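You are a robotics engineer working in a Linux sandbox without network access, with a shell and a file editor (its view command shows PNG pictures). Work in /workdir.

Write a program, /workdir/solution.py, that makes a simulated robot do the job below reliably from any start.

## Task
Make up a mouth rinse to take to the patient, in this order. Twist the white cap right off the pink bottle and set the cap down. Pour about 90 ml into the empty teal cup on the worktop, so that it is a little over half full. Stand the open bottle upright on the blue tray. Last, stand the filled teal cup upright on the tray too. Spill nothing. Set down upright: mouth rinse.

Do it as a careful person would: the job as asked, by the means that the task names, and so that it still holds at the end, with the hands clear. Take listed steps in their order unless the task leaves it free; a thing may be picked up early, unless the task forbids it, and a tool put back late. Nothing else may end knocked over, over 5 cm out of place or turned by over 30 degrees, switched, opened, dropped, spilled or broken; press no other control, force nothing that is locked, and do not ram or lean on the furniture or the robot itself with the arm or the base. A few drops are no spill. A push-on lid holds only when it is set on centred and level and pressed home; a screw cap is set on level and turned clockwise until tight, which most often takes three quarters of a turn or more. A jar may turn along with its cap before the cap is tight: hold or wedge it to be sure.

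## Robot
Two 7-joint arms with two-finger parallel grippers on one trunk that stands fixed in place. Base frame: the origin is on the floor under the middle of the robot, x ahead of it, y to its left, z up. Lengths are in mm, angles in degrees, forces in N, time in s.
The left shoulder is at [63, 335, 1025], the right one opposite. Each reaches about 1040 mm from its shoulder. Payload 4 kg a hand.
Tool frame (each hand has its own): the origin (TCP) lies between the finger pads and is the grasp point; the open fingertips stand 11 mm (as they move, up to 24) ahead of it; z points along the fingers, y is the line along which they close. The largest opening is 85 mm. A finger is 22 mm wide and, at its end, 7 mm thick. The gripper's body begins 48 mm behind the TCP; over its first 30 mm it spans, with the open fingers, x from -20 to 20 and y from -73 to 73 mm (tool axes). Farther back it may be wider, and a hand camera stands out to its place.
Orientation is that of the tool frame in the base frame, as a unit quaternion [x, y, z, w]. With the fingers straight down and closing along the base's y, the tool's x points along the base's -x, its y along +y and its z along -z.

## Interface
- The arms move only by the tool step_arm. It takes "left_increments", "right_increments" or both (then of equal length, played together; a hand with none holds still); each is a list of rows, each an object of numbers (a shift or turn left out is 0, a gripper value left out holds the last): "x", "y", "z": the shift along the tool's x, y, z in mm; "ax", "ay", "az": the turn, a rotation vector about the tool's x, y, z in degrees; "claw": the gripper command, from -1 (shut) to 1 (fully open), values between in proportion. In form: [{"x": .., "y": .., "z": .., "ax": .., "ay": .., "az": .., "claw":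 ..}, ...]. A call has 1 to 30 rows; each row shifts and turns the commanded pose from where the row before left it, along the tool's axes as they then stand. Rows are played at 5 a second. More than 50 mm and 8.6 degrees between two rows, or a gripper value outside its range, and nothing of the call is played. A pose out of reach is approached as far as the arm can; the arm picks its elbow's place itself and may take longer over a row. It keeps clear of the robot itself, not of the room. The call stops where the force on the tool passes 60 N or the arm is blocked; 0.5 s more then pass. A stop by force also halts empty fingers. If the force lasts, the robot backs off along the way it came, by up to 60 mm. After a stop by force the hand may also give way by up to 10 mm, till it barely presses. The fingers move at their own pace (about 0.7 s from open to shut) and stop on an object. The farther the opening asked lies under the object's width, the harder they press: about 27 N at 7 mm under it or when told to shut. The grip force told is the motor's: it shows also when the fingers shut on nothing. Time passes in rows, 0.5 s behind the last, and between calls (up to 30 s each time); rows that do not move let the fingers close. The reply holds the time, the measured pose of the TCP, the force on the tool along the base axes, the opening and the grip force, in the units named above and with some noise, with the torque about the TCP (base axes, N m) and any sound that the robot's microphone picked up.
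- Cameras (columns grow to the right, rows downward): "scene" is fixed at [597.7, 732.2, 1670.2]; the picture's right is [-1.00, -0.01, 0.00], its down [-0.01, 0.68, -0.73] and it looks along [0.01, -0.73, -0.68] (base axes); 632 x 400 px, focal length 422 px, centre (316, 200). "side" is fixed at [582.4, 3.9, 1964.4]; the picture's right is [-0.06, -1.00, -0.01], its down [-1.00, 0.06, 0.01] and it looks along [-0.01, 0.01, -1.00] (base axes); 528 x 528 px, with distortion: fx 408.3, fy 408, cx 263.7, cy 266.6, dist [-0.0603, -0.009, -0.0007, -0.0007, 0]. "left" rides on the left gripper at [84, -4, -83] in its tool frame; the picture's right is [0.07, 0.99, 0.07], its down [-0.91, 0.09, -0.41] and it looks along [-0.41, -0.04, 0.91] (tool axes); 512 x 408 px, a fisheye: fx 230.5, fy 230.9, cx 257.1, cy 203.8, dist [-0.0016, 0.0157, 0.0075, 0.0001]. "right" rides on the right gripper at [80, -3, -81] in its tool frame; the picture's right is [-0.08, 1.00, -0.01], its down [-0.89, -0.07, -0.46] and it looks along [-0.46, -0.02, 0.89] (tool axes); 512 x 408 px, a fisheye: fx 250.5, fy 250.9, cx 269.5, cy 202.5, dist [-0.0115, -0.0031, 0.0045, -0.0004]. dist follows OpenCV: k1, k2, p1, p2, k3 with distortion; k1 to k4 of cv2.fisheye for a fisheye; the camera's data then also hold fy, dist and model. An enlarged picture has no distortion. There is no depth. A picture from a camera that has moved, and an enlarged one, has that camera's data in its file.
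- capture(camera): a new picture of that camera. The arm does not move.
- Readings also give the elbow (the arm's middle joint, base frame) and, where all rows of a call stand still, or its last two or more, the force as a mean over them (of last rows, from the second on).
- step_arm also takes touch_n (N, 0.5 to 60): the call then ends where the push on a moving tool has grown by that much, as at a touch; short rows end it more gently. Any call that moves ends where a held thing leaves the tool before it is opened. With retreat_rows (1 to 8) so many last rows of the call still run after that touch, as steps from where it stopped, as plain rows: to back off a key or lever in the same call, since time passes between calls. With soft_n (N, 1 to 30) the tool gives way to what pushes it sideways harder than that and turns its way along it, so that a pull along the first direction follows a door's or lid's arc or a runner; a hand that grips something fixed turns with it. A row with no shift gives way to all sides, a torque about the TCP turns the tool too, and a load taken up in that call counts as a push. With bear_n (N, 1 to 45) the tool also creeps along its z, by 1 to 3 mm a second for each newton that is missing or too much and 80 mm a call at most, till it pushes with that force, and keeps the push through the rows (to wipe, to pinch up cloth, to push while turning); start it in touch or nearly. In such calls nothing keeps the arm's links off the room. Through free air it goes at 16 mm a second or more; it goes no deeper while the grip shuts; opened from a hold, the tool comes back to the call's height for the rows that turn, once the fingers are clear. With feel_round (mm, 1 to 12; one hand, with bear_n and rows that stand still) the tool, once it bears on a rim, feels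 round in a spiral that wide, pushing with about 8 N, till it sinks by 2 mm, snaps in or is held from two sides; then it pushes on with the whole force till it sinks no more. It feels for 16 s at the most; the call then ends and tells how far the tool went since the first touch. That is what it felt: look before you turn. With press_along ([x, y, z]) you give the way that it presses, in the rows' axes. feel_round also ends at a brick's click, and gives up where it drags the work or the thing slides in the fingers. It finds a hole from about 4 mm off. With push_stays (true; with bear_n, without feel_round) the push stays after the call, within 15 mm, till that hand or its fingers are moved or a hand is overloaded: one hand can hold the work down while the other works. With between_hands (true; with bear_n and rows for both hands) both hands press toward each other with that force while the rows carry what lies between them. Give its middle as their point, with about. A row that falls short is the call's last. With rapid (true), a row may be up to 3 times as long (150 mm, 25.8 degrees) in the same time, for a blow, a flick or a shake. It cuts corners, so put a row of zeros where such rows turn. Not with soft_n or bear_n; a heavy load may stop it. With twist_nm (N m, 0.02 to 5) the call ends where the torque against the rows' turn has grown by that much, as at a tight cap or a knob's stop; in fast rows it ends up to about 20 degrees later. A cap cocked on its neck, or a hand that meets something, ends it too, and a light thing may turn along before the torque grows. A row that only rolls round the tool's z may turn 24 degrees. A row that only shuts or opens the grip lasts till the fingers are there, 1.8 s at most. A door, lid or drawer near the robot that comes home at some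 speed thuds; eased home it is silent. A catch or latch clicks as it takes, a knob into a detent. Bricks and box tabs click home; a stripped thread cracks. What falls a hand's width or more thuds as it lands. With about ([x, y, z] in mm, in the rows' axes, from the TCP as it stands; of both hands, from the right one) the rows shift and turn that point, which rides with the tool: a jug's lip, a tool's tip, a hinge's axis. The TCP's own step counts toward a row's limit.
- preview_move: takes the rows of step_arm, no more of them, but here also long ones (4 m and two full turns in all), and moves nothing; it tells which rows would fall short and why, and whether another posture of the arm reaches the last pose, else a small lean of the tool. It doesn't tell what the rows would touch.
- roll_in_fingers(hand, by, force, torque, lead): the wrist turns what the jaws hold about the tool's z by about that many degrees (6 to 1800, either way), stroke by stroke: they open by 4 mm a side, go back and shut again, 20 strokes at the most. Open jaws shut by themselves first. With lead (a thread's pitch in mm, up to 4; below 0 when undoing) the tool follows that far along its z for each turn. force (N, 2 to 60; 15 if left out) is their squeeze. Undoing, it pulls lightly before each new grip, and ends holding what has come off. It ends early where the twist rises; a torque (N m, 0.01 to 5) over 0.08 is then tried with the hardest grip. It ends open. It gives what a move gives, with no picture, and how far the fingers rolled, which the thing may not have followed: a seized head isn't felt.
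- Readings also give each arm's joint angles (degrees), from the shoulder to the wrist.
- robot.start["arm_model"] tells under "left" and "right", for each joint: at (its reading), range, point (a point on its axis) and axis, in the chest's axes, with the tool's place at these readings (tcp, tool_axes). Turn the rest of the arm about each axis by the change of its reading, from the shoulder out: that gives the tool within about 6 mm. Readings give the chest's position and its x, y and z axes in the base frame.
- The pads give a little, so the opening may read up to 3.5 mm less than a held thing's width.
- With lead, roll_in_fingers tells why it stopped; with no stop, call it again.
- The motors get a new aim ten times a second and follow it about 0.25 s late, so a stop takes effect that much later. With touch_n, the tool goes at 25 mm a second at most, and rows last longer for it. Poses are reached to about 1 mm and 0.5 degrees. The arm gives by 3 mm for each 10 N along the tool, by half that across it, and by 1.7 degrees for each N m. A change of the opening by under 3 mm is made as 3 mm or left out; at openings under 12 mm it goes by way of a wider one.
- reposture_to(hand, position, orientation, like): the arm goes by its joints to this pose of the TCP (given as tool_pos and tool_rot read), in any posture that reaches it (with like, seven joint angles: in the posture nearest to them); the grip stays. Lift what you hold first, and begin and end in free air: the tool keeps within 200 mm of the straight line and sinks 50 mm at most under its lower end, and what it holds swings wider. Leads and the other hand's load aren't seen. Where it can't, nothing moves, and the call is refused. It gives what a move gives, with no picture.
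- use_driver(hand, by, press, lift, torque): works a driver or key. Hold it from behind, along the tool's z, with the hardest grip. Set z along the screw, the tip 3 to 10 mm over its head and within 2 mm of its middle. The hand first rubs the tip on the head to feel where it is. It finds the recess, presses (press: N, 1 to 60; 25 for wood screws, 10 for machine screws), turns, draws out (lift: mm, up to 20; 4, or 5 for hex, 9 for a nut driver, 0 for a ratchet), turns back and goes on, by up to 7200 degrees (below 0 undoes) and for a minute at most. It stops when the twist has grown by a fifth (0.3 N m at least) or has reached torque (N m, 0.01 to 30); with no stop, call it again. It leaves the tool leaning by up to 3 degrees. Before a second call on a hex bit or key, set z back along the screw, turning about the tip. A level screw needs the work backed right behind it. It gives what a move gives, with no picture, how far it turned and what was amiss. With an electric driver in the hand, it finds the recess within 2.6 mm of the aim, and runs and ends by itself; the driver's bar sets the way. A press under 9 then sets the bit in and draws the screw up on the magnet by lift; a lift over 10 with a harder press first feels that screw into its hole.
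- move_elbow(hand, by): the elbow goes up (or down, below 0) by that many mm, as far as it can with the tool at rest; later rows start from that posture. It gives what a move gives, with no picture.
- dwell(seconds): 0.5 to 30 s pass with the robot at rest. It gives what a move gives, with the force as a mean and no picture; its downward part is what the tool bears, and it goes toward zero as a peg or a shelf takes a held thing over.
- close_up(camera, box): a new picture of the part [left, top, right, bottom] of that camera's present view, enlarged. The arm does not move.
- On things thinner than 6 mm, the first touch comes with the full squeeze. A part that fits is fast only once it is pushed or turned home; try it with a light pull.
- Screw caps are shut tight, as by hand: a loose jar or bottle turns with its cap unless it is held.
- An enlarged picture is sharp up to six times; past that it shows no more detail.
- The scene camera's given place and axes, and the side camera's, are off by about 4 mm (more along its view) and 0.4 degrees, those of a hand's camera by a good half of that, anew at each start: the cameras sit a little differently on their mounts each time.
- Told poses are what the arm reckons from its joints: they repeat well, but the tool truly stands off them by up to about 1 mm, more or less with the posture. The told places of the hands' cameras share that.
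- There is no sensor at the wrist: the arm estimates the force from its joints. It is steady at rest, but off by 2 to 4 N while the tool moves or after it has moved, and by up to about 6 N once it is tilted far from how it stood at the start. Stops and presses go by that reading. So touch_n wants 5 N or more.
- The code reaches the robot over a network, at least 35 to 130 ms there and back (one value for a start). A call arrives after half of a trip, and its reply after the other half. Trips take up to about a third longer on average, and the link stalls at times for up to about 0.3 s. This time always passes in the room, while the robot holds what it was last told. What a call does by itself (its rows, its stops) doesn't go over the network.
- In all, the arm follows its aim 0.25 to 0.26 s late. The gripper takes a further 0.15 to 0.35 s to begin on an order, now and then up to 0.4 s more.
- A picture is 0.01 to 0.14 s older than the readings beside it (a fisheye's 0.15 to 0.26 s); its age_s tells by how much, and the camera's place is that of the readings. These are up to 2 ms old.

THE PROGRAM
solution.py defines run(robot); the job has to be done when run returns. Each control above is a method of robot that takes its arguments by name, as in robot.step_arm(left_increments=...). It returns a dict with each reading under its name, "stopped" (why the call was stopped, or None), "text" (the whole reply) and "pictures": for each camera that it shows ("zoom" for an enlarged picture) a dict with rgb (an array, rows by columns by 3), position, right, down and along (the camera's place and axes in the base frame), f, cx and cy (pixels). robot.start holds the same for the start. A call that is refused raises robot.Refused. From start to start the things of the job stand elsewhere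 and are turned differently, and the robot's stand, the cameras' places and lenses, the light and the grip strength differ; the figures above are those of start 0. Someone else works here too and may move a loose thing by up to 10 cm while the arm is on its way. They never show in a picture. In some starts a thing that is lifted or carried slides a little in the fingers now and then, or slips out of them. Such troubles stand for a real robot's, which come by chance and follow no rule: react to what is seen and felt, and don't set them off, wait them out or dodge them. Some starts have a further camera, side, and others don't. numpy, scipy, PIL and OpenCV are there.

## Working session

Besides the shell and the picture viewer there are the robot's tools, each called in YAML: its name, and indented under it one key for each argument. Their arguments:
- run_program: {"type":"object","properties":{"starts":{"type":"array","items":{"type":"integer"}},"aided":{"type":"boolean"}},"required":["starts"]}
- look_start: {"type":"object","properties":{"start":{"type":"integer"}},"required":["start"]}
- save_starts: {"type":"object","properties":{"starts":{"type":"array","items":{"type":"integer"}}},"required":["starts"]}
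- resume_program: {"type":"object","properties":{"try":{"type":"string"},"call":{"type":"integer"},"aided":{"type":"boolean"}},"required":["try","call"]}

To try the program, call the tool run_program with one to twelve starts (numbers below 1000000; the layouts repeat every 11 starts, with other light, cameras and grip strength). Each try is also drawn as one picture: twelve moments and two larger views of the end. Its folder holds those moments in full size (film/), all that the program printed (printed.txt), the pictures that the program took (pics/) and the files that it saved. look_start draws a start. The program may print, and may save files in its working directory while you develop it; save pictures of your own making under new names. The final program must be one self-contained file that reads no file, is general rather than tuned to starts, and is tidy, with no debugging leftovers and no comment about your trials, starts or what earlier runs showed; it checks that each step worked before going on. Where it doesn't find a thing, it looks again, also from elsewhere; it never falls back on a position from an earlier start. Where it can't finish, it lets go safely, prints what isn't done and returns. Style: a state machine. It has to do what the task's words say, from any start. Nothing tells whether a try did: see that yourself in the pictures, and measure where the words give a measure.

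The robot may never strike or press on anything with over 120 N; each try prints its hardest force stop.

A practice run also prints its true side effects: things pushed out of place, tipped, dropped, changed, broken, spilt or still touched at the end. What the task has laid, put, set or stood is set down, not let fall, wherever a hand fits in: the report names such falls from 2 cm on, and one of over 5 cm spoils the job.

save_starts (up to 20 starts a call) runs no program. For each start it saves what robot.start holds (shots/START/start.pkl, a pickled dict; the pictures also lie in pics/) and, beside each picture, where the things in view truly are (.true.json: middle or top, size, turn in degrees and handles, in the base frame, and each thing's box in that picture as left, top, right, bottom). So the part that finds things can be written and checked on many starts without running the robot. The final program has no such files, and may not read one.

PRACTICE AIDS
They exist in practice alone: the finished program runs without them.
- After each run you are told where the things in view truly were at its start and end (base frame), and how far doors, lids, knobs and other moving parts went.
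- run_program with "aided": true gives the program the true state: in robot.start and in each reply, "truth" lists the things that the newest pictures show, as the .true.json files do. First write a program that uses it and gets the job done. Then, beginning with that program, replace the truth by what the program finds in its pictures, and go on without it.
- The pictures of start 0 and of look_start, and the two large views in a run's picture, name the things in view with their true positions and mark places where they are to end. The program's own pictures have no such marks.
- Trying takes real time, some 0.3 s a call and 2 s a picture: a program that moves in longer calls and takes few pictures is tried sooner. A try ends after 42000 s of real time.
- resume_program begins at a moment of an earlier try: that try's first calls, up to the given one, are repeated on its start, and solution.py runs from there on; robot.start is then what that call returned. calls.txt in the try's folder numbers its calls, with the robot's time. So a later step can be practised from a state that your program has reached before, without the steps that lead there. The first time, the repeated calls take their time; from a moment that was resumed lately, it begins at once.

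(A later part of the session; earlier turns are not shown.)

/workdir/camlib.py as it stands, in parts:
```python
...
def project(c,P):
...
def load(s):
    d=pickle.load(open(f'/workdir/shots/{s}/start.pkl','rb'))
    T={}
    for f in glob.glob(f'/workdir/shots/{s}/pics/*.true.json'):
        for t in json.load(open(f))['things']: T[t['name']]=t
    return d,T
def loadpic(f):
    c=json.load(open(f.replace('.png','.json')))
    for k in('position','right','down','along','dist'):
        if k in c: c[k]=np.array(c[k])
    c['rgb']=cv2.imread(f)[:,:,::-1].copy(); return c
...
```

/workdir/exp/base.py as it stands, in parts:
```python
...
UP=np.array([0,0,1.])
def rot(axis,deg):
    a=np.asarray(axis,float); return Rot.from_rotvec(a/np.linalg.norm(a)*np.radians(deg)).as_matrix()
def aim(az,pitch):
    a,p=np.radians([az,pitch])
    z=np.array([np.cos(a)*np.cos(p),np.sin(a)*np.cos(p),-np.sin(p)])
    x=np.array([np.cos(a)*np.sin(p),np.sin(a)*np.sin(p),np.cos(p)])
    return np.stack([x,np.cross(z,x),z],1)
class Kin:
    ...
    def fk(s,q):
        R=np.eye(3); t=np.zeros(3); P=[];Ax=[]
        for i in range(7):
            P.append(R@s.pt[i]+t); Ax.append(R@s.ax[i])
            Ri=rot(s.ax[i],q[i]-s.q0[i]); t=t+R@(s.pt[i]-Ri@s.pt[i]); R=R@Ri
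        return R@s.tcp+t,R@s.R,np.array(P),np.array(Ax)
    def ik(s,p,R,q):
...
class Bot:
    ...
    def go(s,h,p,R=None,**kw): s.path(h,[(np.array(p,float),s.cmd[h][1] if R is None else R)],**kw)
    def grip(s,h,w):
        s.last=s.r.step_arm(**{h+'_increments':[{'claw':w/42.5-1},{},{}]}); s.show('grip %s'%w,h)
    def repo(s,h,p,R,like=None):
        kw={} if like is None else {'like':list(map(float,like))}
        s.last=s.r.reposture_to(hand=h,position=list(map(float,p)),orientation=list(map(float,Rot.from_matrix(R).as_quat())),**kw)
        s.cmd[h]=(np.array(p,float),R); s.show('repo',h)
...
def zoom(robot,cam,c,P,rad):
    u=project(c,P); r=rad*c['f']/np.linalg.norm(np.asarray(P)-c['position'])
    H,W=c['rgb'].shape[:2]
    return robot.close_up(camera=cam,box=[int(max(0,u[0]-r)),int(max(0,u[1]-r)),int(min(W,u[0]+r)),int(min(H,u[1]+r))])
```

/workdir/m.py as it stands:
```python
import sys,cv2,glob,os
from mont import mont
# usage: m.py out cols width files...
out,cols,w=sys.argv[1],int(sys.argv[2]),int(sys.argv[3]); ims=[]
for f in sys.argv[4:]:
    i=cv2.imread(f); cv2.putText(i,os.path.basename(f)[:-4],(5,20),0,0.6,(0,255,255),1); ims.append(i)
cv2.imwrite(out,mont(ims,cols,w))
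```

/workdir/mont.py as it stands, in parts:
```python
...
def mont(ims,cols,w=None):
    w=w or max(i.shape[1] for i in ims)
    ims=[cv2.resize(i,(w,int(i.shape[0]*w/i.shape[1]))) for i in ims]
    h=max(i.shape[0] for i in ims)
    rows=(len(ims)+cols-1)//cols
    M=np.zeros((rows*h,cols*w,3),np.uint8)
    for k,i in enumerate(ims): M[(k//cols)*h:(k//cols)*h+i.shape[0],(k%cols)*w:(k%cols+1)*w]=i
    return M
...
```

View /workdir/viz/a.png

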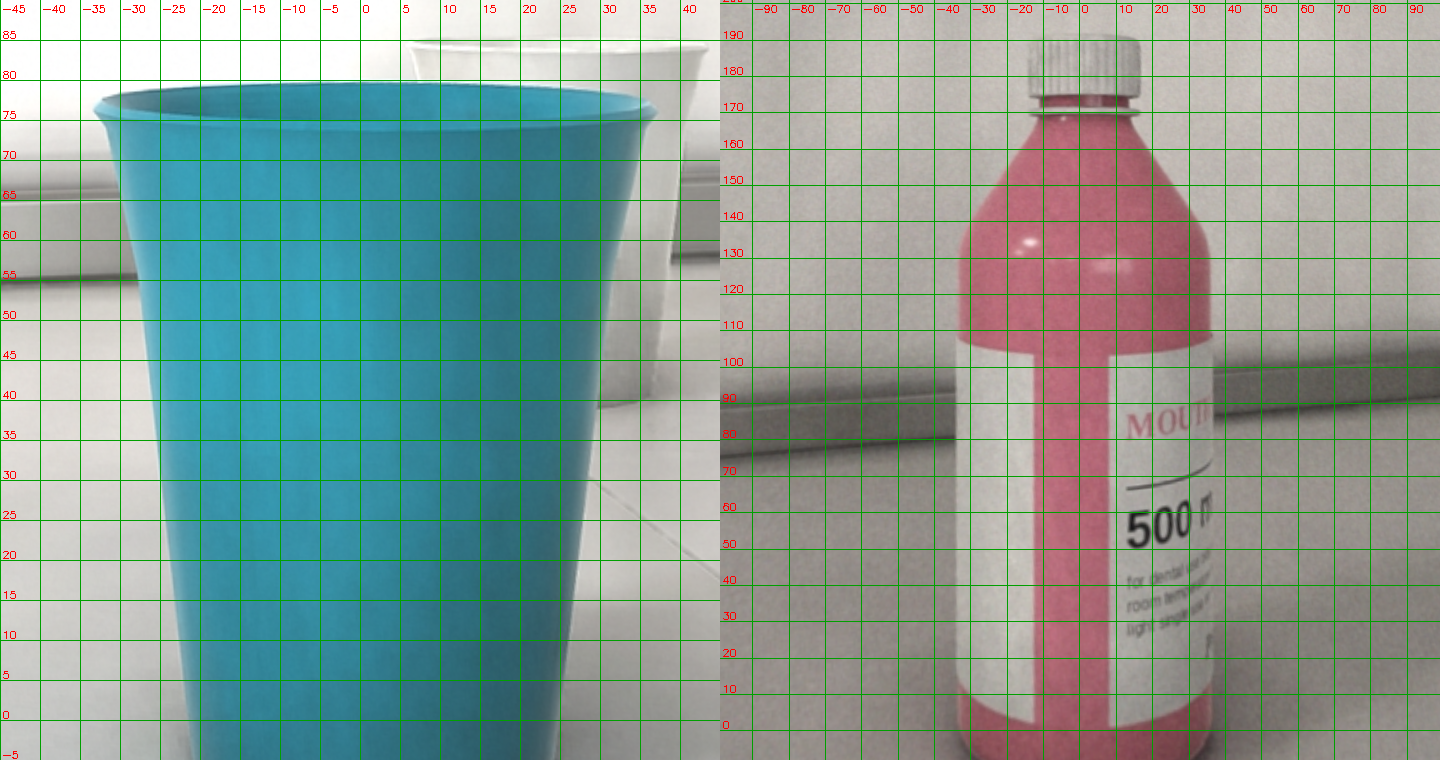

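View /workdir/viz/b.png

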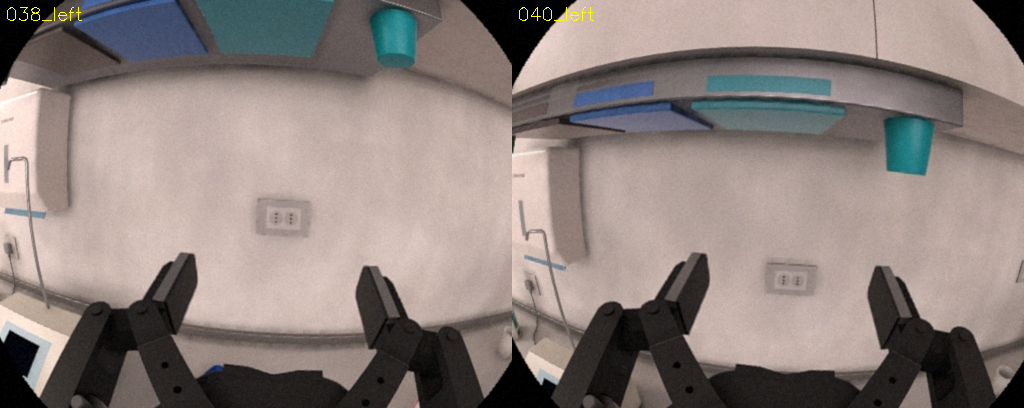

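```bash
cd /workdir
cat > g.py <<'E'
from camlib import *
from scipy.optimize import least_squares
a=loadpic('runs/007_start9/pics/038_left.png'); b=loadpic('runs/007_start9/pics/040_left.png')
for n,u,v in (('disp bottom',(396,62),(394,173)),('strip corner',(442,20),(451,127))):
    r=least_squares(lambda P:np.r_[project(a,P)-u,project(b,P)-v],[800,100,1450]); print(n,r.x,r.fun)
E
python3 g.py
cat > exp/e6.py <<'E'
def run(robot):
    b=Bot(robot); z0=860
    C=np.array([744.5,-338,860.])
    R=aim(15,15); G=C+UP*42-aim(15,0)[:,2]*4
    b.go('right',G-R[:,2]*90+UP*20,R,tag='pre')
    b.go('right',G-R[:,2]*60,R,tag='pre')
    b.go('right',G,v=12,tag='in')
    c=robot.capture(camera='right')['pictures']['right']
    for w in (62,58.5,55.4,52.3): b.grip('right',w)
    c=robot.capture(camera='right')['pictures']['right']
    b.go('right',G+UP*35,v=6,tag='lift')
    r=robot.capture(camera='right'); print(r['truth'][:2])
    b.go('right',G+[0,200,35],v=15,tag='carry')
    r=robot.capture(camera='right'); print(r['truth'][:2])
    b.go('right',G+[0,200,-8],v=3,touch_n=5,tag='down')
    b.grip('right',85)
    b.go('right',b.cmd['right'][0]-R[:,2]*100,tag='out')
E
cat exp/base.py exp/e6.py > solution.py
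```

```text
disp bottom [ 821.07173538  157.6509631  1470.34728472] [-0.1155475   0.00631471  0.11015483  0.00952249]
strip corner [ 778.52443885  101.3706621  1534.35335357] [ 0.07988265 -0.01403076 -0.07367437 -0.00067463]
```

resume_program:
  try: "006_start9"
  call: 184
  aided: true

```text
start 9: the program ran to its end; ended at 267 s after 16 calls; force stops 0; side effects: none; picture: runs/008_start9/film.png
truly, at the start (base frame, mm): mouth rinse bottle middle [756.0, -6.0, 954.0], turned -51.0 degrees; rinse cup middle [743.0, -335.0, 900.0], turned 34.0 degrees; instrument tray middle [777.0, 395.0, 869.0], turned -26.0 degrees; lid middle [756.0, -6.0, 1043.0], turned -51.0 degrees
truly, at the end (base frame, mm): mouth rinse bottle middle [717.0, 423.0, 958.0], turned -25.0 degrees; rinse cup middle [739.0, -140.0, 900.0], turned 35.0 degrees; instrument tray middle [777.0, 395.0, 869.0], turned -26.0 degrees; lid middle [604.0, -241.0, 868.0], turned -63.0 degrees; deep cabinet top drawer middle [693.0, -131.0, 585.0], slid to 0.0 (shut 0.0, open 360.0); surgical motor test button middle [708.0, 670.0, 950.0], slid to -0.0 (shut 0.0, open 3.0); rinse cup middle [920.0, -418.0, 900.0], turned -88.0 degrees
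truly, parts that move: deep cabinet top drawer slides from 0 (shut) to 360 (open) mm: 0 at the start, 0 to 0 on the way, 0 at the end; exam trolley top drawer slides from 0 (shut) to 310 (open) mm: 0 at the start, 0 to 0 on the way, 0 at the end; surgical motor test button slides from 0 (shut) to 3 (open) mm: -0 at the start, -0 to -0 on the way, -0 at the end; exam trolley fourth drawer slides from 0 (shut) to 310 (open) mm: 0 at the start, 0 to 0 on the way, 0 at the end
251.4 right [ 740.9 -338.3  901.6] err [ 0.3  0.7 -0.4] [ 0.07 -0.   -0.18] F [-0.6, 2.1, 2.0] T [-0.31, 0.34, -0.24] w 58.3 0.3 q [-30.4, 55.5, -25.8, 114.6, 26.2, -53.9, 13.8] el [355.0, -510.1, 1265.0] STOP None
grip 55.4 t 252.6 right [ 740.8 -338.3  901.8] err [ 0.2  0.7 -0.2] [ 0.07 -0.   -0.18] F [-0.7, 2.3, 2.8] T [-0.29, 0.37, -0.3] w 56.0 3.6 q [-30.4, 55.4, -25.8, 114.6, 26.2, -53.8, 13.7] el [354.7, -509.8, 1265.9] STOP None
grip 52.3 t 254.2 right [ 740.6 -338.4  902.1] err [-0.   0.6  0.1] [ 0.07 -0.   -0.18] F [-0.5, 2.2, 3.2] T [-0.3, 0.34, -0.25] w 52.8 7.1 q [-30.4, 55.4, -25.9, 114.6, 26.2, -53.7, 13.7] el [353.8, -510.0, 1265.9] STOP None
lift t 256.1 right [ 740.5 -339.1  936.8] err [-0.1 -0.1 -0.2] [ 0.06  0.09 -0.17] F [-0.1, 1.4, 0.4] T [-0.09, 0.24, -0.27] w 52.8 7.3 q [-31.3, 50.5, -27.2, 115.0, 25.9, -49.8, 11.4] el [333.0, -503.0, 1295.0] STOP None
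[{'name': 'mouth rinse bottle', 'centre': [717.0, 423.0, 958.0], 'size': [70.0, 70.0, 188.0], 'yaw': -25.0, 'tilt': 0, 'foot_top_z': [864.0, 1052.0]}, {'name': 'rinse cup', 'centre': [738.0, -340.0, 935.0], 'size': [71.0, 68.0, 81.0], 'yaw': 35.0, 'tilt': 0, 'foot_top_z': [894.0, 975.0]}]
carry t 259.5 right [ 742.2 -139.8  937. ] err [ 1.6 -0.8  0. ] [ 0.07 -0.   -0.18] F [0.5, 1.1, -0.7] T [-0.1, 0.28, -0.06] w 52.8 7.9 q [-2.5, 50.8, -27.0, 113.4, -6.8, -57.2, 23.5] el [384.0, -350.2, 1293.0] STOP None
[{'name': 'mouth rinse bottle', 'centre': [717.0, 423.0, 958.0], 'size': [70.0, 70.0, 188.0], 'yaw': -25.0, 'tilt': 0, 'foot_top_z': [864.0, 1052.0]}, {'name': 'rinse cup', 'centre': [739.0, -140.0, 935.0], 'size': [71.0, 68.0, 81.0], 'yaw': 35.0, 'tilt': 0, 'foot_top_z': [895.0, 976.0]}]
down t 263.3 right [ 741.6 -138.4  902.3] err [1.  0.6 8.3] [ 0.2  -0.31 -0.11] F [-1.2, 2.2, 0.5] T [-0.08, 0.02, -0.32] w 52.8 7.2 q [-1.7, 55.9, -25.8, 113.2, -4.4, -62.0, 22.8] el [407.0, -345.9, 1262.8] STOP stopped in row 15 (right hand): the force on the tool changed by as much as was asked; the commanded pose now lies on the row's line, as far along as the tool got
grip 85 t 265.1 right [ 741.4 -139.   902.1] err [-0.2 -0.6 -0.2] [0. 0. 0.] F [-1.4, 1.8, 0.8] T [-0.07, 0.11, -0.28] w 85.3 0.1 q [-1.8, 55.9, -25.8, 113.2, -4.3, -62.0, 22.8] el [406.0, -347.0, 1263.1] STOP None
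out t 266.6 right [ 647.5 -163.7  929. ] err [-0.8 -0.3  0.8] [-0.09  0.15  0.09] F [0.3, 0.7, 1.6] T [-0.06, 0.48, -0.04] w 85.3 0.2 q [-3.1, 49.3, -26.6, 131.8, -5.1, -73.9, 20.5] el [376.1, -353.0, 1301.0] STOP None
```

```bash
cd /workdir; sed 's/ T \[[^]]*\]//; s/ q .*STOP/ /' runs/008_start9/printed.txt | cut -c1-170
```

```text
pre t 245.7 right [ 656.7 -362.   944.9] err [ 0.  -0.5 -0.4] [-0.   -0.01 -0.09] F [-0.1, 1.9, 1.6] w 85.3 0.0  None
pre t 246.7 right [ 684.7 -354.2  916.7] err [ 0.  -0.2 -0.8] [ 0.01 -0.08 -0.08] F [-0.8, 1.4, 2.3] w 85.3 0.0  None
in t 248.3 right [ 741.  -338.2  901.3] err [ 0.4  0.8 -0.7] [ 0.07 -0.   -0.18] F [-0.8, 1.3, 0.9] w 85.3 0.1  None
grip 62 t 250.2 right [ 740.9 -338.4  901.6] err [ 0.3  0.6 -0.4] [ 0.07 -0.   -0.18] F [-0.6, 1.7, 2.5] w 62.3 0.1  None
grip 58.5 t 251.4 right [ 740.9 -338.3  901.6] err [ 0.3  0.7 -0.4] [ 0.07 -0.   -0.18] F [-0.6, 2.1, 2.0] w 58.3 0.3  None
grip 55.4 t 252.6 right [ 740.8 -338.3  901.8] err [ 0.2  0.7 -0.2] [ 0.07 -0.   -0.18] F [-0.7, 2.3, 2.8] w 56.0 3.6  None
grip 52.3 t 254.2 right [ 740.6 -338.4  902.1] err [-0.   0.6  0.1] [ 0.07 -0.   -0.18] F [-0.5, 2.2, 3.2] w 52.8 7.1  None
lift t 256.1 right [ 740.5 -339.1  936.8] err [-0.1 -0.1 -0.2] [ 0.06  0.09 -0.17] F [-0.1, 1.4, 0.4] w 52.8 7.3  None
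[{'name': 'mouth rinse bottle', 'centre': [717.0, 423.0, 958.0], 'size': [70.0, 70.0, 188.0], 'yaw': -25.0, 'tilt': 0, 'foot_top_z': [864.0, 1052.0]}, {'name': 'rinse cup
carry t 259.5 right [ 742.2 -139.8  937. ] err [ 1.6 -0.8  0. ] [ 0.07 -0.   -0.18] F [0.5, 1.1, -0.7] w 52.8 7.9  None
[{'name': 'mouth rinse bottle', 'centre': [717.0, 423.0, 958.0], 'size': [70.0, 70.0, 188.0], 'yaw': -25.0, 'tilt': 0, 'foot_top_z': [864.0, 1052.0]}, {'name': 'rinse cup
down t 263.3 right [ 741.6 -138.4  902.3] err [1.  0.6 8.3] [ 0.2  -0.31 -0.11] F [-1.2, 2.2, 0.5] w 52.8 7.2  stopped in row 15 (right hand): the force on the tool chang
grip 85 t 265.1 right [ 741.4 -139.   902.1] err [-0.2 -0.6 -0.2] [0. 0. 0.] F [-1.4, 1.8, 0.8] w 85.3 0.1  None
out t 266.6 right [ 647.5 -163.7  929. ] err [-0.8 -0.3  0.8] [-0.09  0.15  0.09] F [0.3, 0.7, 1.6] w 85.3 0.2  None
```

```bash
cd /workdir
cat > exp/e7.py <<'E'
def run(robot):
    b=Bot(robot); z0=860
    C=np.array([744.5,-338,940.5])
    c=robot.capture(camera='right')['pictures']['right']
    az=-35; R0=aim(az,10); f=aim(az,0)[:,2]; d=np.cross(f,UP)
    def pose(t,h=9):
        Q=rot(f,t); lip=C-14*d+UP*h
        return lip-Q@(UP*108+13*d),Q@R0
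    b.go('left',*pose(82,11))
    for t in list(np.arange(83,94.1,1.5))+[94.5,95.5]:
        b.go('left',*pose(t),tag=str(t))
        r=zoom(robot,'right',c,C-UP*5,55)
    b.go('left',*pose(80,12),w=5)
    for i in range(2):
        robot.dwell(seconds=1.5); zoom(robot,'right',c,C-UP*5,55)
    zoom(robot,'right',c,C-UP*5,200)
E
cat exp/base.py exp/e7.py > solution.py
```

```text
(no output)
```

resume_program:
  try: "004_start9"
  call: 101
  aided: true

```text
start 9: the program ran to its end; ended at 173 s after 28 calls; force stops 0; side effects: rinse bottle tipped; rinse bottle is still touched; picture: runs/009_start9/film.png
truly, at the start (base frame, mm): mouth rinse bottle middle [756.0, -6.0, 954.0], turned -51.0 degrees; rinse cup middle [743.0, -335.0, 900.0], turned 34.0 degrees; instrument tray middle [777.0, 395.0, 869.0], turned -26.0 degrees; lid middle [756.0, -6.0, 1043.0], turned -51.0 degrees
truly, at the end (base frame, mm): mouth rinse bottle middle [807.0, -249.0, 949.0], turned -40.0 degrees; rinse cup middle [745.0, -338.0, 900.0], turned 32.0 degrees; instrument tray middle [777.0, 395.0, 869.0], turned -26.0 degrees; lid middle [604.0, -241.0, 868.0], turned -63.0 degrees; rinse cup middle [920.0, -418.0, 900.0], turned -88.0 degrees; deep cabinet top drawer middle [693.0, -131.0, 585.0], slid to 0.0 (shut 0.0, open 360.0); hypochlorite bottle middle [911.0, -706.0, 972.0], turned -172.0 degrees
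truly, parts that move: deep cabinet top drawer slides from 0 (shut) to 360 (open) mm: 0 at the start, 0 to 0 on the way, 0 at the end
4, 0.34, -0.05] w 68.7 87.5 q [64.5, 83.0, 61.2, 58.2, -32.0, -22.5, 48.8] el [248.1, -44.0, 1071.1] STOP None
83.0 t 158.4 left [ 814.8 -238.2  949.7] err [-0.1 -0.8  0.5] [0.2  0.15 0.11] F [1.1, -1.3, -1.8] T [-0.03, 0.11, 0.0] w 68.7 87.5 q [64.6, 83.1, 61.6, 58.3, -31.8, -22.3, 49.3] el [247.0, -44.2, 1070.1] STOP None
84.5 t 159.3 left [ 815.  -238.1  952.3] err [ 0.1 -0.6  0.2] [-0.14  0.23  0.12] F [2.4, -2.0, -2.1] T [0.03, 0.14, -0.11] w 68.7 87.6 q [64.8, 83.4, 62.5, 58.3, -32.1, -22.3, 50.0] el [246.0, -45.0, 1068.0] STOP None
86.0 t 160.2 left [ 814.3 -237.6  954.6] err [-0.5 -0.1 -0.3] [0.07 0.18 0.15] F [2.2, -1.4, -1.5] T [0.18, 0.31, -0.01] w 68.7 87.6 q [65.1, 83.5, 63.2, 58.6, -31.9, -22.2, 50.7] el [243.9, -46.0, 1067.0] STOP None
87.5 t 161.1 left [ 814.5 -238.5  958. ] err [-0.2 -0.8  0.2] [-0.23  0.19  0.22] F [2.0, -1.9, -1.9] T [-0.03, 0.27, -0.1] w 68.7 87.5 q [65.3, 83.8, 64.3, 58.3, -32.5, -22.0, 51.5] el [243.0, -47.0, 1063.9] STOP None
89.0 t 162.0 left [ 814.2 -238.1  960.4] err [-0.4 -0.2 -0.2] [0.09 0.12 0.22] F [2.3, -1.7, -2.0] T [0.04, 0.18, -0.05] w 68.7 87.4 q [65.6, 84.0, 65.1, 58.6, -32.3, -21.9, 52.3] el [242.0, -48.0, 1063.0] STOP None
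90.5 t 162.9 left [ 813.9 -238.   963.6] err [-0.5  0.2  0.2] [-0.08 -0.08  0.22] F [2.4, -2.0, -1.8] T [0.03, 0.24, -0.01] w 68.7 87.1 q [65.7, 84.3, 66.0, 58.6, -32.5, -21.9, 53.0] el [240.9, -48.0, 1060.9] STOP None
92.0 t 163.8 left [ 813.7 -238.9  967.1] err [-0.5 -0.4  0.8] [-0.14 -0.01  0.18] F [3.4, -1.2, -1.8] T [0.07, 0.2, -0.27] w 68.7 87.4 q [66.0, 84.4, 66.8, 58.6, -32.6, -21.6, 53.8] el [239.1, -49.1, 1060.1] STOP None
93.5 t 164.6 left [ 813.4 -238.6  969.3] err [-0.5  0.3  0.2] [0.03 0.01 0.22] F [2.4, -1.3, -2.7] T [-0.1, 0.02, -0.16] w 68.7 86.8 q [66.2, 84.5, 67.6, 58.8, -32.2, -21.5, 54.5] el [238.0, -50.0, 1059.0] STOP None
94.5 t 165.5 left [ 813.3 -240.3  970.8] err [-0.4 -1.1 -0.1] [-0.03  0.    0.15] F [2.5, -2.0, -1.7] T [0.02, 0.21, -0.09] w 68.7 86.8 q [66.3, 84.8, 68.3, 58.5, -32.7, -21.3, 55.0] el [236.8, -51.0, 1057.0] STOP None
95.5 t 166.4 left [ 813.4 -239.8  973.2] err [-0.1 -0.3  0.4] [0.1  0.13 0.27] F [2.1, -1.0, -1.0] T [-0.03, 0.25, -0.05] w 68.7 87.0 q [66.4, 84.7, 68.6, 58.6, -32.2, -21.1, 55.4] el [236.8, -51.0, 1057.0] STOP None
 t 168.0 left [ 814.6 -237.8  947.4] err [-0.2 -0.2  0.9] [-0.16  0.09 -0.28] F [2.4, -2.0, -1.3] T [-0.06, 0.15, 0.02] w 68.7 87.1 q [64.0, 82.3, 59.4, 58.6, -30.6, -23.3, 47.2] el [251.0, -42.1, 1076.0] STOP None
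```

```bash
cd /workdir; P=runs/009_start9/pics; python3 m.py viz/a.png 5 340 $(ls $P/*_zoom.png | tail -13)
```

```text
(no output)
```

View /workdir/viz/a.png

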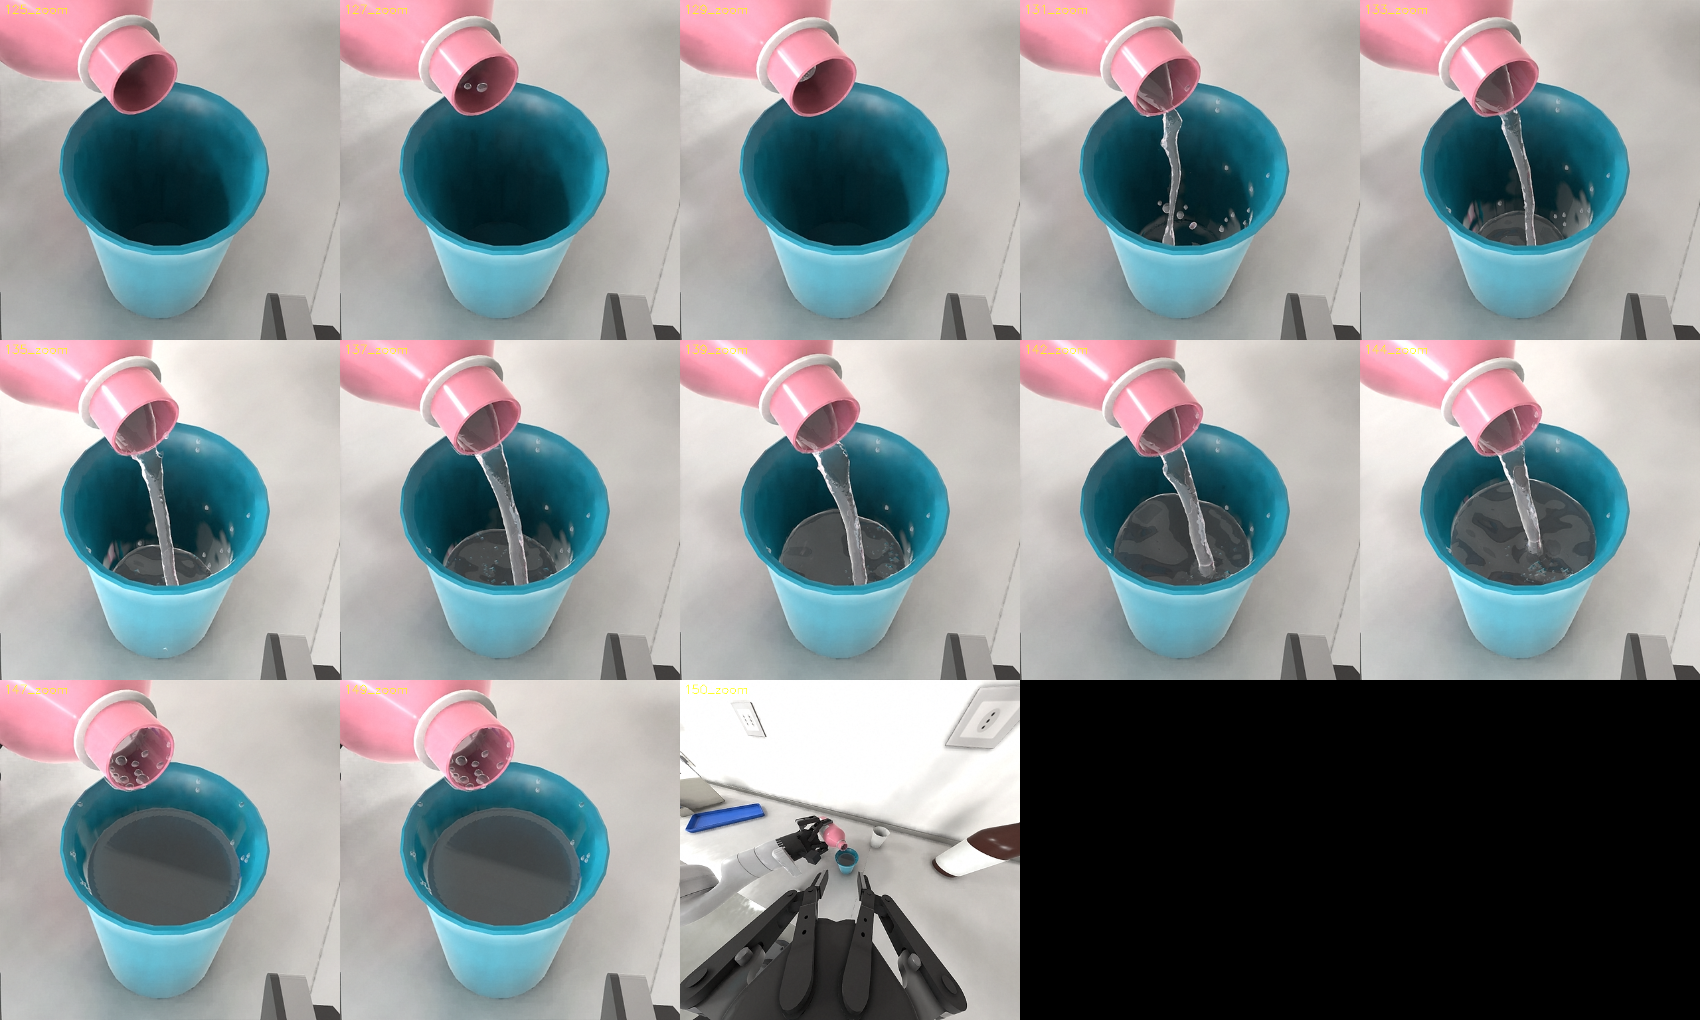

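```bash
cd /workdir
cat > g.py <<'E'
exec(open('exp/base.py').read())
import pickle
st=pickle.load(open('shots/9/start.pkl','rb'))
K=Kin(st['arm_model']['left'],np.array(st['chest position']),st['chest axes'])
def sim(qa,qb):
    p0,R0,_,_=K.fk(qa); p1,R1,_,_=K.fk(qb); q=np.array(qa,float); rv=Rot.from_matrix(R1@R0.T).as_rotvec()
    for t in np.linspace(0,1,40): q=K.ik(p0+t*(p1-p0),Rot.from_rotvec(rv*t).as_matrix()@R0,q)
    print(q.round(1),qb)
sim([40.9,58.2,4.7,58.8,-9.5,-16.9,4.7],[57.8,72.3,35.8,59.1,-24.2,-23.3,26.4])
sim([57.8,72.3,35.8,59.1,-24.2,-23.3,26.4],[64.1,80.7,58.1,59.7,-29.5,-23.4,46.1])
sim([27.2,35.5,-8.4,112.1,13.3,-47.0,-2.4],[40.9,58.2,4.7,58.8,-9.5,-16.9,4.7])
sim([53.4,60.9,18.1,54.3,-29.6,-13.2,11.8],[-1.6,41.1,18.5,123.2,18.8,-66.8,-17.3])
E
python3 g.py
cat > exp/e8.py <<'E'
def run(robot):
    import pickle
    b=Bot(robot); st=robot.start; out={'start':st,'pics':[]}
    K={h:Kin(st['arm_model'][h],np.array(st['chest position']),st['chest axes']) for h in('left','right')}
    for h,sg in(('left',1),('right',-1)):
        p=np.array([520,230*sg,1200.]); R=aim(-10*sg,55)
        q=K[h].ik(p,R,[10,0,0,90,0,50,0]); b.repo(h,p,R,q)
    things={}
    full={}
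    for cam in st['pictures']:
        r=robot.capture(camera=cam); full[cam]=r['pictures'][cam]; out['pics'].append((cam,'full',full[cam]))
        for t in r['truth']: things[(t['name'],round(t['centre'][1]/20))]=t
    out['things']=list(things.values()); out['readings']={k:v for k,v in r.items() if k!='pictures'}
    cups=sorted([t for t in things.values() if t['name']=='rinse cup' and t['centre'][1]<800],key=lambda t:-t['centre'][1])
    T={t['name']:t for t in things.values()}
    for cam in ('scene','left','right'):
        for n,t,rad in(('bottle',T['mouth rinse bottle'],140),('cup',cups[0],90),('tray',T['instrument tray'],200)):
            try: out['pics'].append((cam,n,zoom(robot,cam,full[cam],t['centre'],rad)['pictures']['zoom']))
            except robot.Refused as e: print(cam,n,e)
    for cam in ('left','right'):
        for box in ([20,30,260,270],[252,30,492,270]):
            out['pics'].append((cam,'wide',robot.close_up(camera=cam,box=box)['pictures']['zoom']))
    pickle.dump(out,open('survey.pkl','wb'))
E
cat exp/base.py exp/e8.py | sed 's/^        print(tag.*$/        pass/' > solution.py
```

```text
[ 57.7  72.3  35.7  59.1 -24.2 -23.3  26.6] [57.8, 72.3, 35.8, 59.1, -24.2, -23.3, 26.4]
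[ 64.2  80.8  58.3  59.7 -29.4 -23.3  45.8] [64.1, 80.7, 58.1, 59.7, -29.5, -23.4, 46.1]
[ 41.   58.2   4.9  58.8  -9.3 -16.9   4.3] [40.9, 58.2, 4.7, 58.8, -9.5, -16.9, 4.7]
[ -1.7  41.1  18.3 123.2  18.8 -66.8 -17.2] [-1.6, 41.1, 18.5, 123.2, 18.8, -66.8, -17.3]
```

run_program:
  starts: [0,1,2,3,4,5,6,7,8,10,20]
  aided: true

```text
start 0: the program ran to its end; ended at 18 s after 19 calls; force stops 0; side effects: none; picture: runs/010_start0/film.png
truly, at the start (base frame, mm): mouth rinse bottle middle [904.0, -62.0, 979.0], turned -151.0 degrees; rinse cup middle [768.0, -129.0, 924.0], turned -26.0 degrees; instrument tray middle [794.0, 177.0, 892.0], turned -131.0 degrees
truly, at the end (base frame, mm): mouth rinse bottle middle [904.0, -62.0, 979.0], turned -151.0 degrees; rinse cup middle [768.0, -129.0, 924.0], turned -26.0 degrees; instrument tray middle [794.0, 177.0, 892.0], turned -131.0 degrees; lid middle [904.0, -62.0, 1071.0], turned -151.0 degrees

start 1: the program ran to its end; ended at 19 s after 19 calls; force stops 0; side effects: none; picture: runs/010_start1/film.png
truly, at the start (base frame, mm): mouth rinse bottle middle [790.0, 0.0, 976.0], turned 158.0 degrees; rinse cup middle [711.0, -289.0, 921.0], turned -101.0 degrees; instrument tray middle [620.0, 266.0, 889.0], turned -88.0 degrees
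truly, at the end (base frame, mm): mouth rinse bottle middle [790.0, 0.0, 976.0], turned 158.0 degrees; rinse cup middle [711.0, -289.0, 921.0], turned -101.0 degrees; instrument tray middle [620.0, 266.0, 889.0], turned -88.0 degrees; lid middle [790.0, 0.0, 1068.0], turned -139.0 degrees; rinse cup middle [799.0, -379.0, 921.0], turned -91.0 degrees

start 2: the program ran to its end; ended at 18 s after 19 calls; force stops 0; side effects: none; picture: runs/010_start2/film.png
truly, at the start (base frame, mm): mouth rinse bottle middle [834.0, -225.0, 944.0], turned 22.0 degrees; rinse cup middle [603.0, -11.0, 891.0], turned -23.0 degrees; instrument tray middle [844.0, 337.0, 859.0], turned -133.0 degrees
truly, at the end (base frame, mm): mouth rinse bottle middle [834.0, -225.0, 944.0], turned 22.0 degrees; rinse cup middle [603.0, -11.0, 891.0], turned -23.0 degrees; instrument tray middle [844.0, 337.0, 859.0], turned -133.0 degrees; lid middle [834.0, -225.0, 1034.0], turned 22.0 degrees; rinse cup middle [707.0, -486.0, 891.0], turned -95.0 degrees

start 3: the program ran to its end; ended at 19 s after 19 calls; force stops 0; side effects: none; picture: runs/010_start3/film.png
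truly, at the start (base frame, mm): mouth rinse bottle middle [661.0, -2.0, 935.0], turned 46.0 degrees; rinse cup middle [743.0, -354.0, 882.0], turned 27.0 degrees; instrument tray middle [775.0, 349.0, 851.0], turned -126.0 degrees; lid middle [661.0, -2.0, 1023.0], turned 116.0 degrees
truly, at the end (base frame, mm): mouth rinse bottle middle [661.0, -2.0, 935.0], turned 46.0 degrees; rinse cup middle [743.0, -354.0, 882.0], turned 27.0 degrees; instrument tray middle [775.0, 349.0, 851.0], turned -126.0 degrees; lid middle [661.0, -2.0, 1023.0], turned 116.0 degrees

start 4: the program ran to its end; ended at 19 s after 19 calls; force stops 0; side effects: none; picture: runs/010_start4/film.png
truly, at the start (base frame, mm): mouth rinse bottle middle [862.0, -215.0, 948.0], turned 83.0 degrees; rinse cup middle [752.0, -54.0, 895.0], turned 117.0 degrees; instrument tray middle [770.0, 378.0, 863.0], turned -156.0 degrees
truly, at the end (base frame, mm): mouth rinse bottle middle [862.0, -215.0, 948.0], turned 83.0 degrees; rinse cup middle [752.0, -54.0, 895.0], turned 117.0 degrees; instrument tray middle [770.0, 378.0, 863.0], turned -156.0 degrees; lid middle [862.0, -215.0, 1038.0], turned 83.0 degrees

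start 5: the program ran to its end; ended at 20 s after 19 calls; force stops 0; side effects: none; picture: runs/010_start5/film.png
truly, at the start (base frame, mm): mouth rinse bottle middle [926.0, -125.0, 958.0], turned 10.0 degrees; rinse cup middle [646.0, -153.0, 904.0], turned 153.0 degrees; instrument tray middle [726.0, 196.0, 873.0], turned -66.0 degrees
truly, at the end (base frame, mm): mouth rinse bottle middle [926.0, -125.0, 958.0], turned 10.0 degrees; rinse cup middle [646.0, -153.0, 904.0], turned 153.0 degrees; instrument tray middle [726.0, 196.0, 873.0], turned -66.0 degrees; rinse cup middle [760.0, -387.0, 904.0], turned -95.0 degrees; lid middle [926.0, -125.0, 1047.0], turned 10.0 degrees

start 6: the program ran to its end; ended at 18 s after 19 calls; force stops 0; side effects: none; picture: runs/010_start6/film.png
truly, at the start (base frame, mm): mouth rinse bottle middle [972.0, -37.0, 947.0], turned -137.0 degrees; rinse cup middle [842.0, -39.0, 894.0], turned 106.0 degrees; instrument tray middle [829.0, 194.0, 862.0], turned -137.0 degrees
truly, at the end (base frame, mm): mouth rinse bottle middle [972.0, -37.0, 947.0], turned -137.0 degrees; rinse cup middle [842.0, -39.0, 894.0], turned 106.0 degrees; instrument tray middle [829.0, 194.0, 862.0], turned -137.0 degrees

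start 7: the program ran to its end; ended at 18 s after 19 calls; force stops 0; side effects: none; picture: runs/010_start7/film.png
truly, at the start (base frame, mm): mouth rinse bottle middle [897.0, -261.0, 931.0], turned -33.0 degrees; rinse cup middle [650.0, -203.0, 879.0], turned 170.0 degrees; instrument tray middle [854.0, 320.0, 848.0], turned 79.0 degrees
truly, at the end (base frame, mm): mouth rinse bottle middle [897.0, -261.0, 931.0], turned -33.0 degrees; rinse cup middle [650.0, -203.0, 879.0], turned 170.0 degrees; instrument tray middle [854.0, 320.0, 848.0], turned 79.0 degrees; lid middle [897.0, -261.0, 1018.0], turned -33.0 degrees

start 8: the program ran to its end; ended at 17 s after 19 calls; force stops 0; side effects: none; picture: runs/010_start8/film.png
truly, at the start (base frame, mm): mouth rinse bottle middle [716.0, 443.0, 978.0], turned 135.0 degrees; rinse cup middle [903.0, 519.0, 923.0], turned 157.0 degrees; instrument tray middle [550.0, 604.0, 891.0], turned -100.0 degrees; lid middle [716.0, 443.0, 1070.0], turned -145.0 degrees
truly, at the end (base frame, mm): mouth rinse bottle middle [716.0, 443.0, 978.0], turned 135.0 degrees; rinse cup middle [903.0, 519.0, 923.0], turned 157.0 degrees; instrument tray middle [550.0, 604.0, 891.0], turned -100.0 degrees; lid middle [716.0, 443.0, 1070.0], turned -145.0 degrees

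start 10: the program ran to its end; ended at 19 s after 19 calls; force stops 0; side effects: none; picture: runs/010_start10/film.png
truly, at the start (base frame, mm): mouth rinse bottle middle [911.0, 14.0, 943.0], turned -70.0 degrees; rinse cup middle [727.0, -7.0, 890.0], turned -75.0 degrees; instrument tray middle [660.0, 464.0, 859.0], turned -180.0 degrees
truly, at the end (base frame, mm): mouth rinse bottle middle [911.0, 14.0, 943.0], turned -70.0 degrees; rinse cup middle [727.0, -7.0, 890.0], turned -75.0 degrees; instrument tray middle [660.0, 464.0, 859.0], turned -180.0 degrees

start 20: the program ran to its end; ended at 19 s after 19 calls; force stops 0; side effects: none; picture: runs/010_start20/film.png
truly, at the start (base frame, mm): mouth rinse bottle middle [756.0, -6.0, 954.0], turned -51.0 degrees; rinse cup middle [743.0, -335.0, 900.0], turned 34.0 degrees; instrument tray middle [777.0, 395.0, 869.0], turned -26.0 degrees; lid middle [756.0, -6.0, 1043.0], turned -51.0 degrees
truly, at the end (base frame, mm): mouth rinse bottle middle [756.0, -6.0, 954.0], turned -51.0 degrees; rinse cup middle [743.0, -335.0, 900.0], turned 34.0 degrees; instrument tray middle [777.0, 395.0, 869.0], turned -26.0 degrees; lid middle [756.0, -6.0, 1043.0], turned -51.0 degrees
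```

```bash
cd /workdir
cat > g.py <<'E'
from camlib import *
from mont import mont
ims=[]
for s in (1,3,8,10):
    D=pickle.load(open(f'runs/010_start{s}/survey.pkl','rb')); z=[t for t in D['things'] if t['name']=='rinse cup'][0]['foot_top_z'][0]
    X,Y=np.meshgrid(np.arange(1250,250,-3.4),np.arange(1100,-900,-3.4),indexing='ij')
    for cam in('scene','left','right'):
        c=[p for a,k,p in D['pics'] if a==cam and k=='full'][0]
        uv=project(c,np.stack([X,Y,X*0+z],-1)).astype(np.float32)
        ims.append(cv2.remap(c['rgb'][:,:,::-1],uv[...,0],uv[...,1],cv2.INTER_LINEAR))
cv2.imwrite('viz/a.png',mont(ims,3))
E
python3 g.py
```

```text
(no output)
```

View /workdir/viz/a.png

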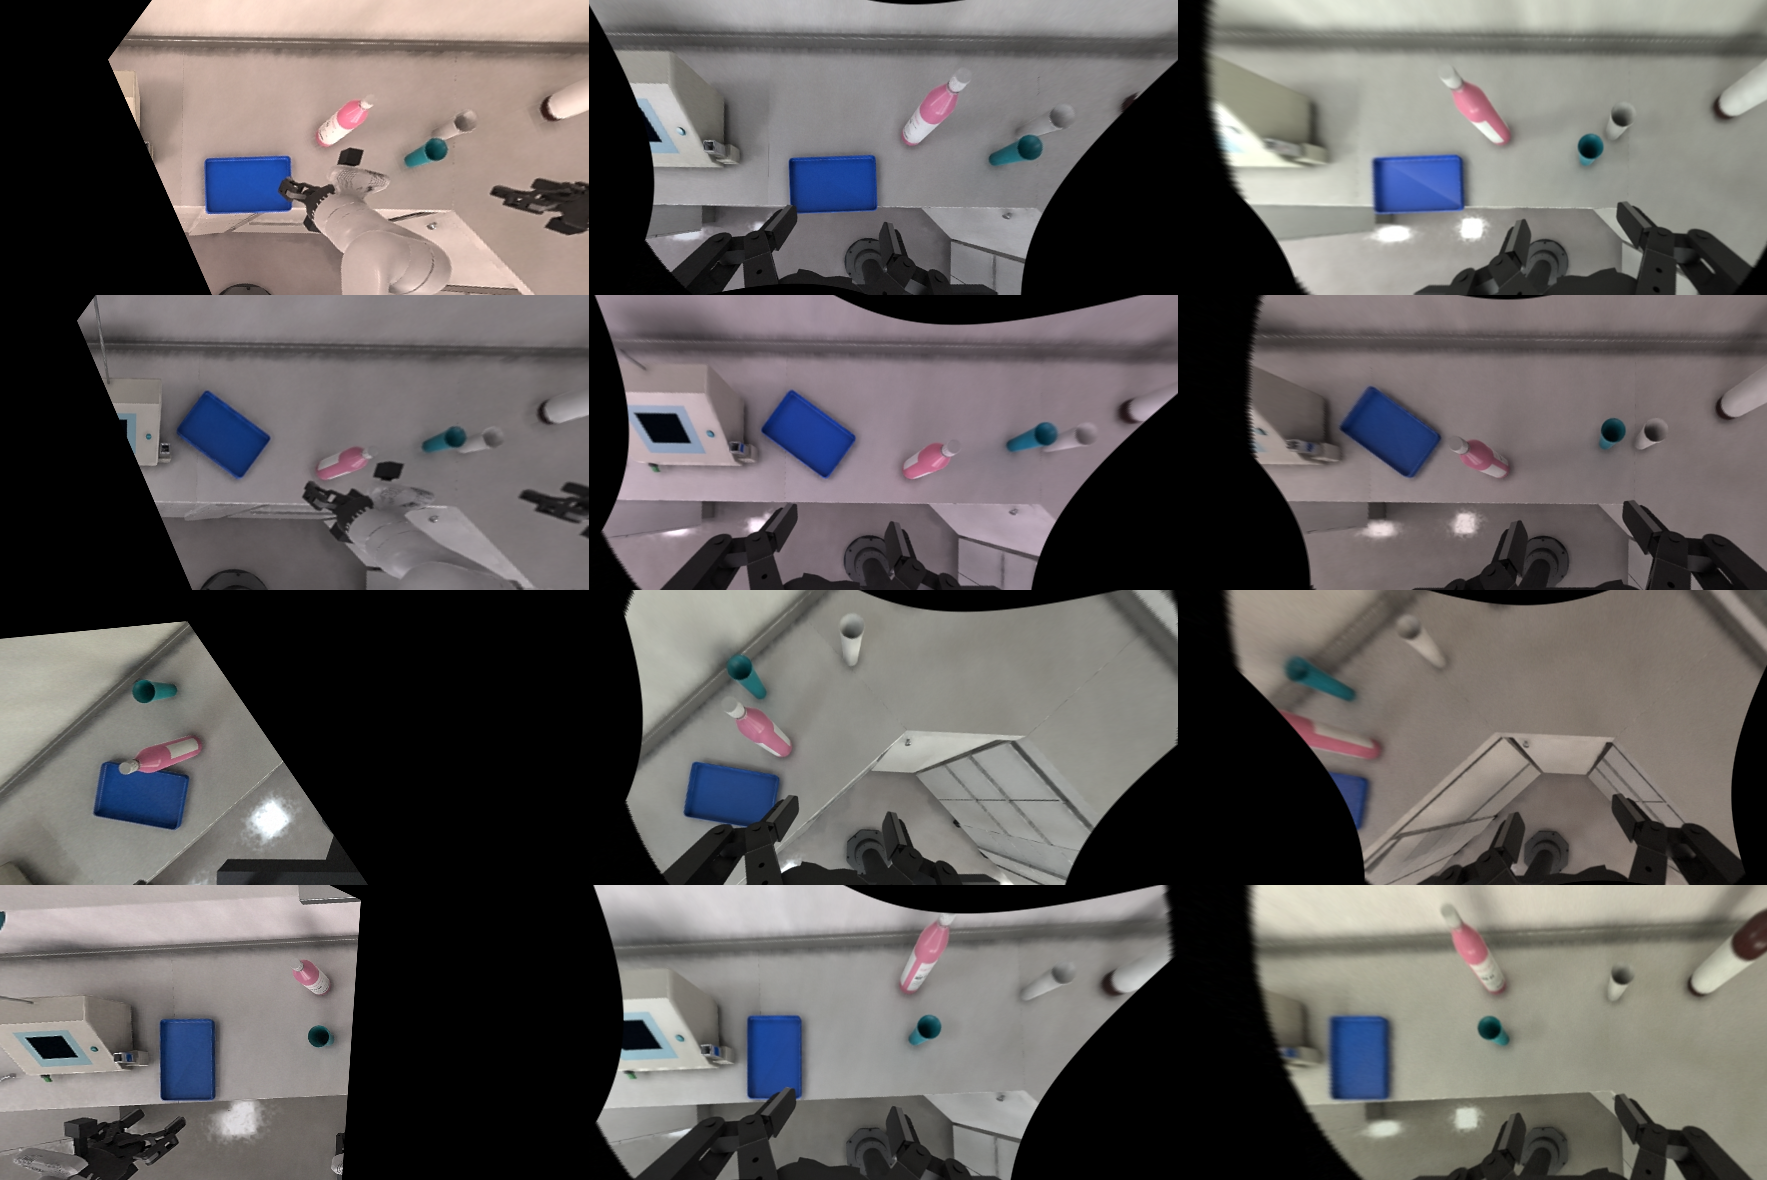

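```bash
cd /workdir; cat > g.py <<'E'
from camlib import *
res={}
for s in range(40):
    d,T=load(s)
    for cam,c in d['pictures'].items():
        f=c['rgb'].astype(np.float32); m=f.mean(2); ok=(m>60)&(f.max(2)<245)&((f.max(2)-f.min(2))<0.35*f.max(2))
        g=np.median(f[ok]/m[ok][:,None],0); hsv=cv2.cvtColor(cv2.GaussianBlur(f,(0,0),0.8)/g/255,cv2.COLOR_RGB2HSV)
        for t in json.load(open(f'shots/{s}/pics/000_{cam}.true.json'))['things']:
            l,tp,r,b=t['box']; h=hsv[max(tp,0):b,max(l,0):r].reshape(-1,3); h=h[(h[:,1]>0.25)&(h[:,2]>0.15)]
            if len(h)>150 and t['name']!='lid':
                hh=(h[:,0]+320)%360+40
                res.setdefault(t['name'],[]).append([np.median(hh),np.median(h[:,1]),np.median(h[:,2])/np.median(m[ok])*255,*g])
for k,v in res.items(): print(k,len(v)); print(np.percentile(v,[0,3,50,97,100],axis=0).round(2).T[:3])
print(np.percentile(v,[0,50,100],axis=0).round(2).T[3:])
E
python3 g.py
```

```text
Traceback (most recent call last):
  File "/workdir/g.py", line 9, in <module>
    l,tp,r,b=t['box']; h=hsv[max(tp,0):b,max(l,0):r].reshape(-1,3); h=h[(h[:,1]>0.25)&(h[:,2]>0.15)]
             ~^^^^^^^
KeyError: 'box'
```

```bash
cd /workdir; sed -i "s/l,tp,r,b=t\['box'\]/l,tp,r,b=t.get('box',[0,0,0,0])/" g.py; python3 g.py
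```

```text
mouth rinse bottle 140
[[1.8467e+02 1.9229e+02 3.3831e+02 3.4717e+02 3.5404e+02]
 [3.0000e-01 3.2000e-01 3.6000e-01 5.7000e-01 7.3000e-01]
 [5.3000e-01 6.0000e-01 1.1800e+00 1.3500e+00 1.3900e+00]]
rinse cup 153
[[180.21 183.22 189.17 196.01 196.95]
 [  0.52   0.53   0.65   0.74   0.78]
 [  0.48   0.5    0.67   0.81   0.84]]
instrument tray 159
[[214.75 216.29 220.19 224.03 225.89]
 [  0.46   0.61   0.74   0.91   0.95]
 [  0.79   0.82   0.93   1.09   1.24]]
[[0.9  1.02 1.14]
 [0.94 0.99 1.07]
 [0.89 0.98 1.11]]
```

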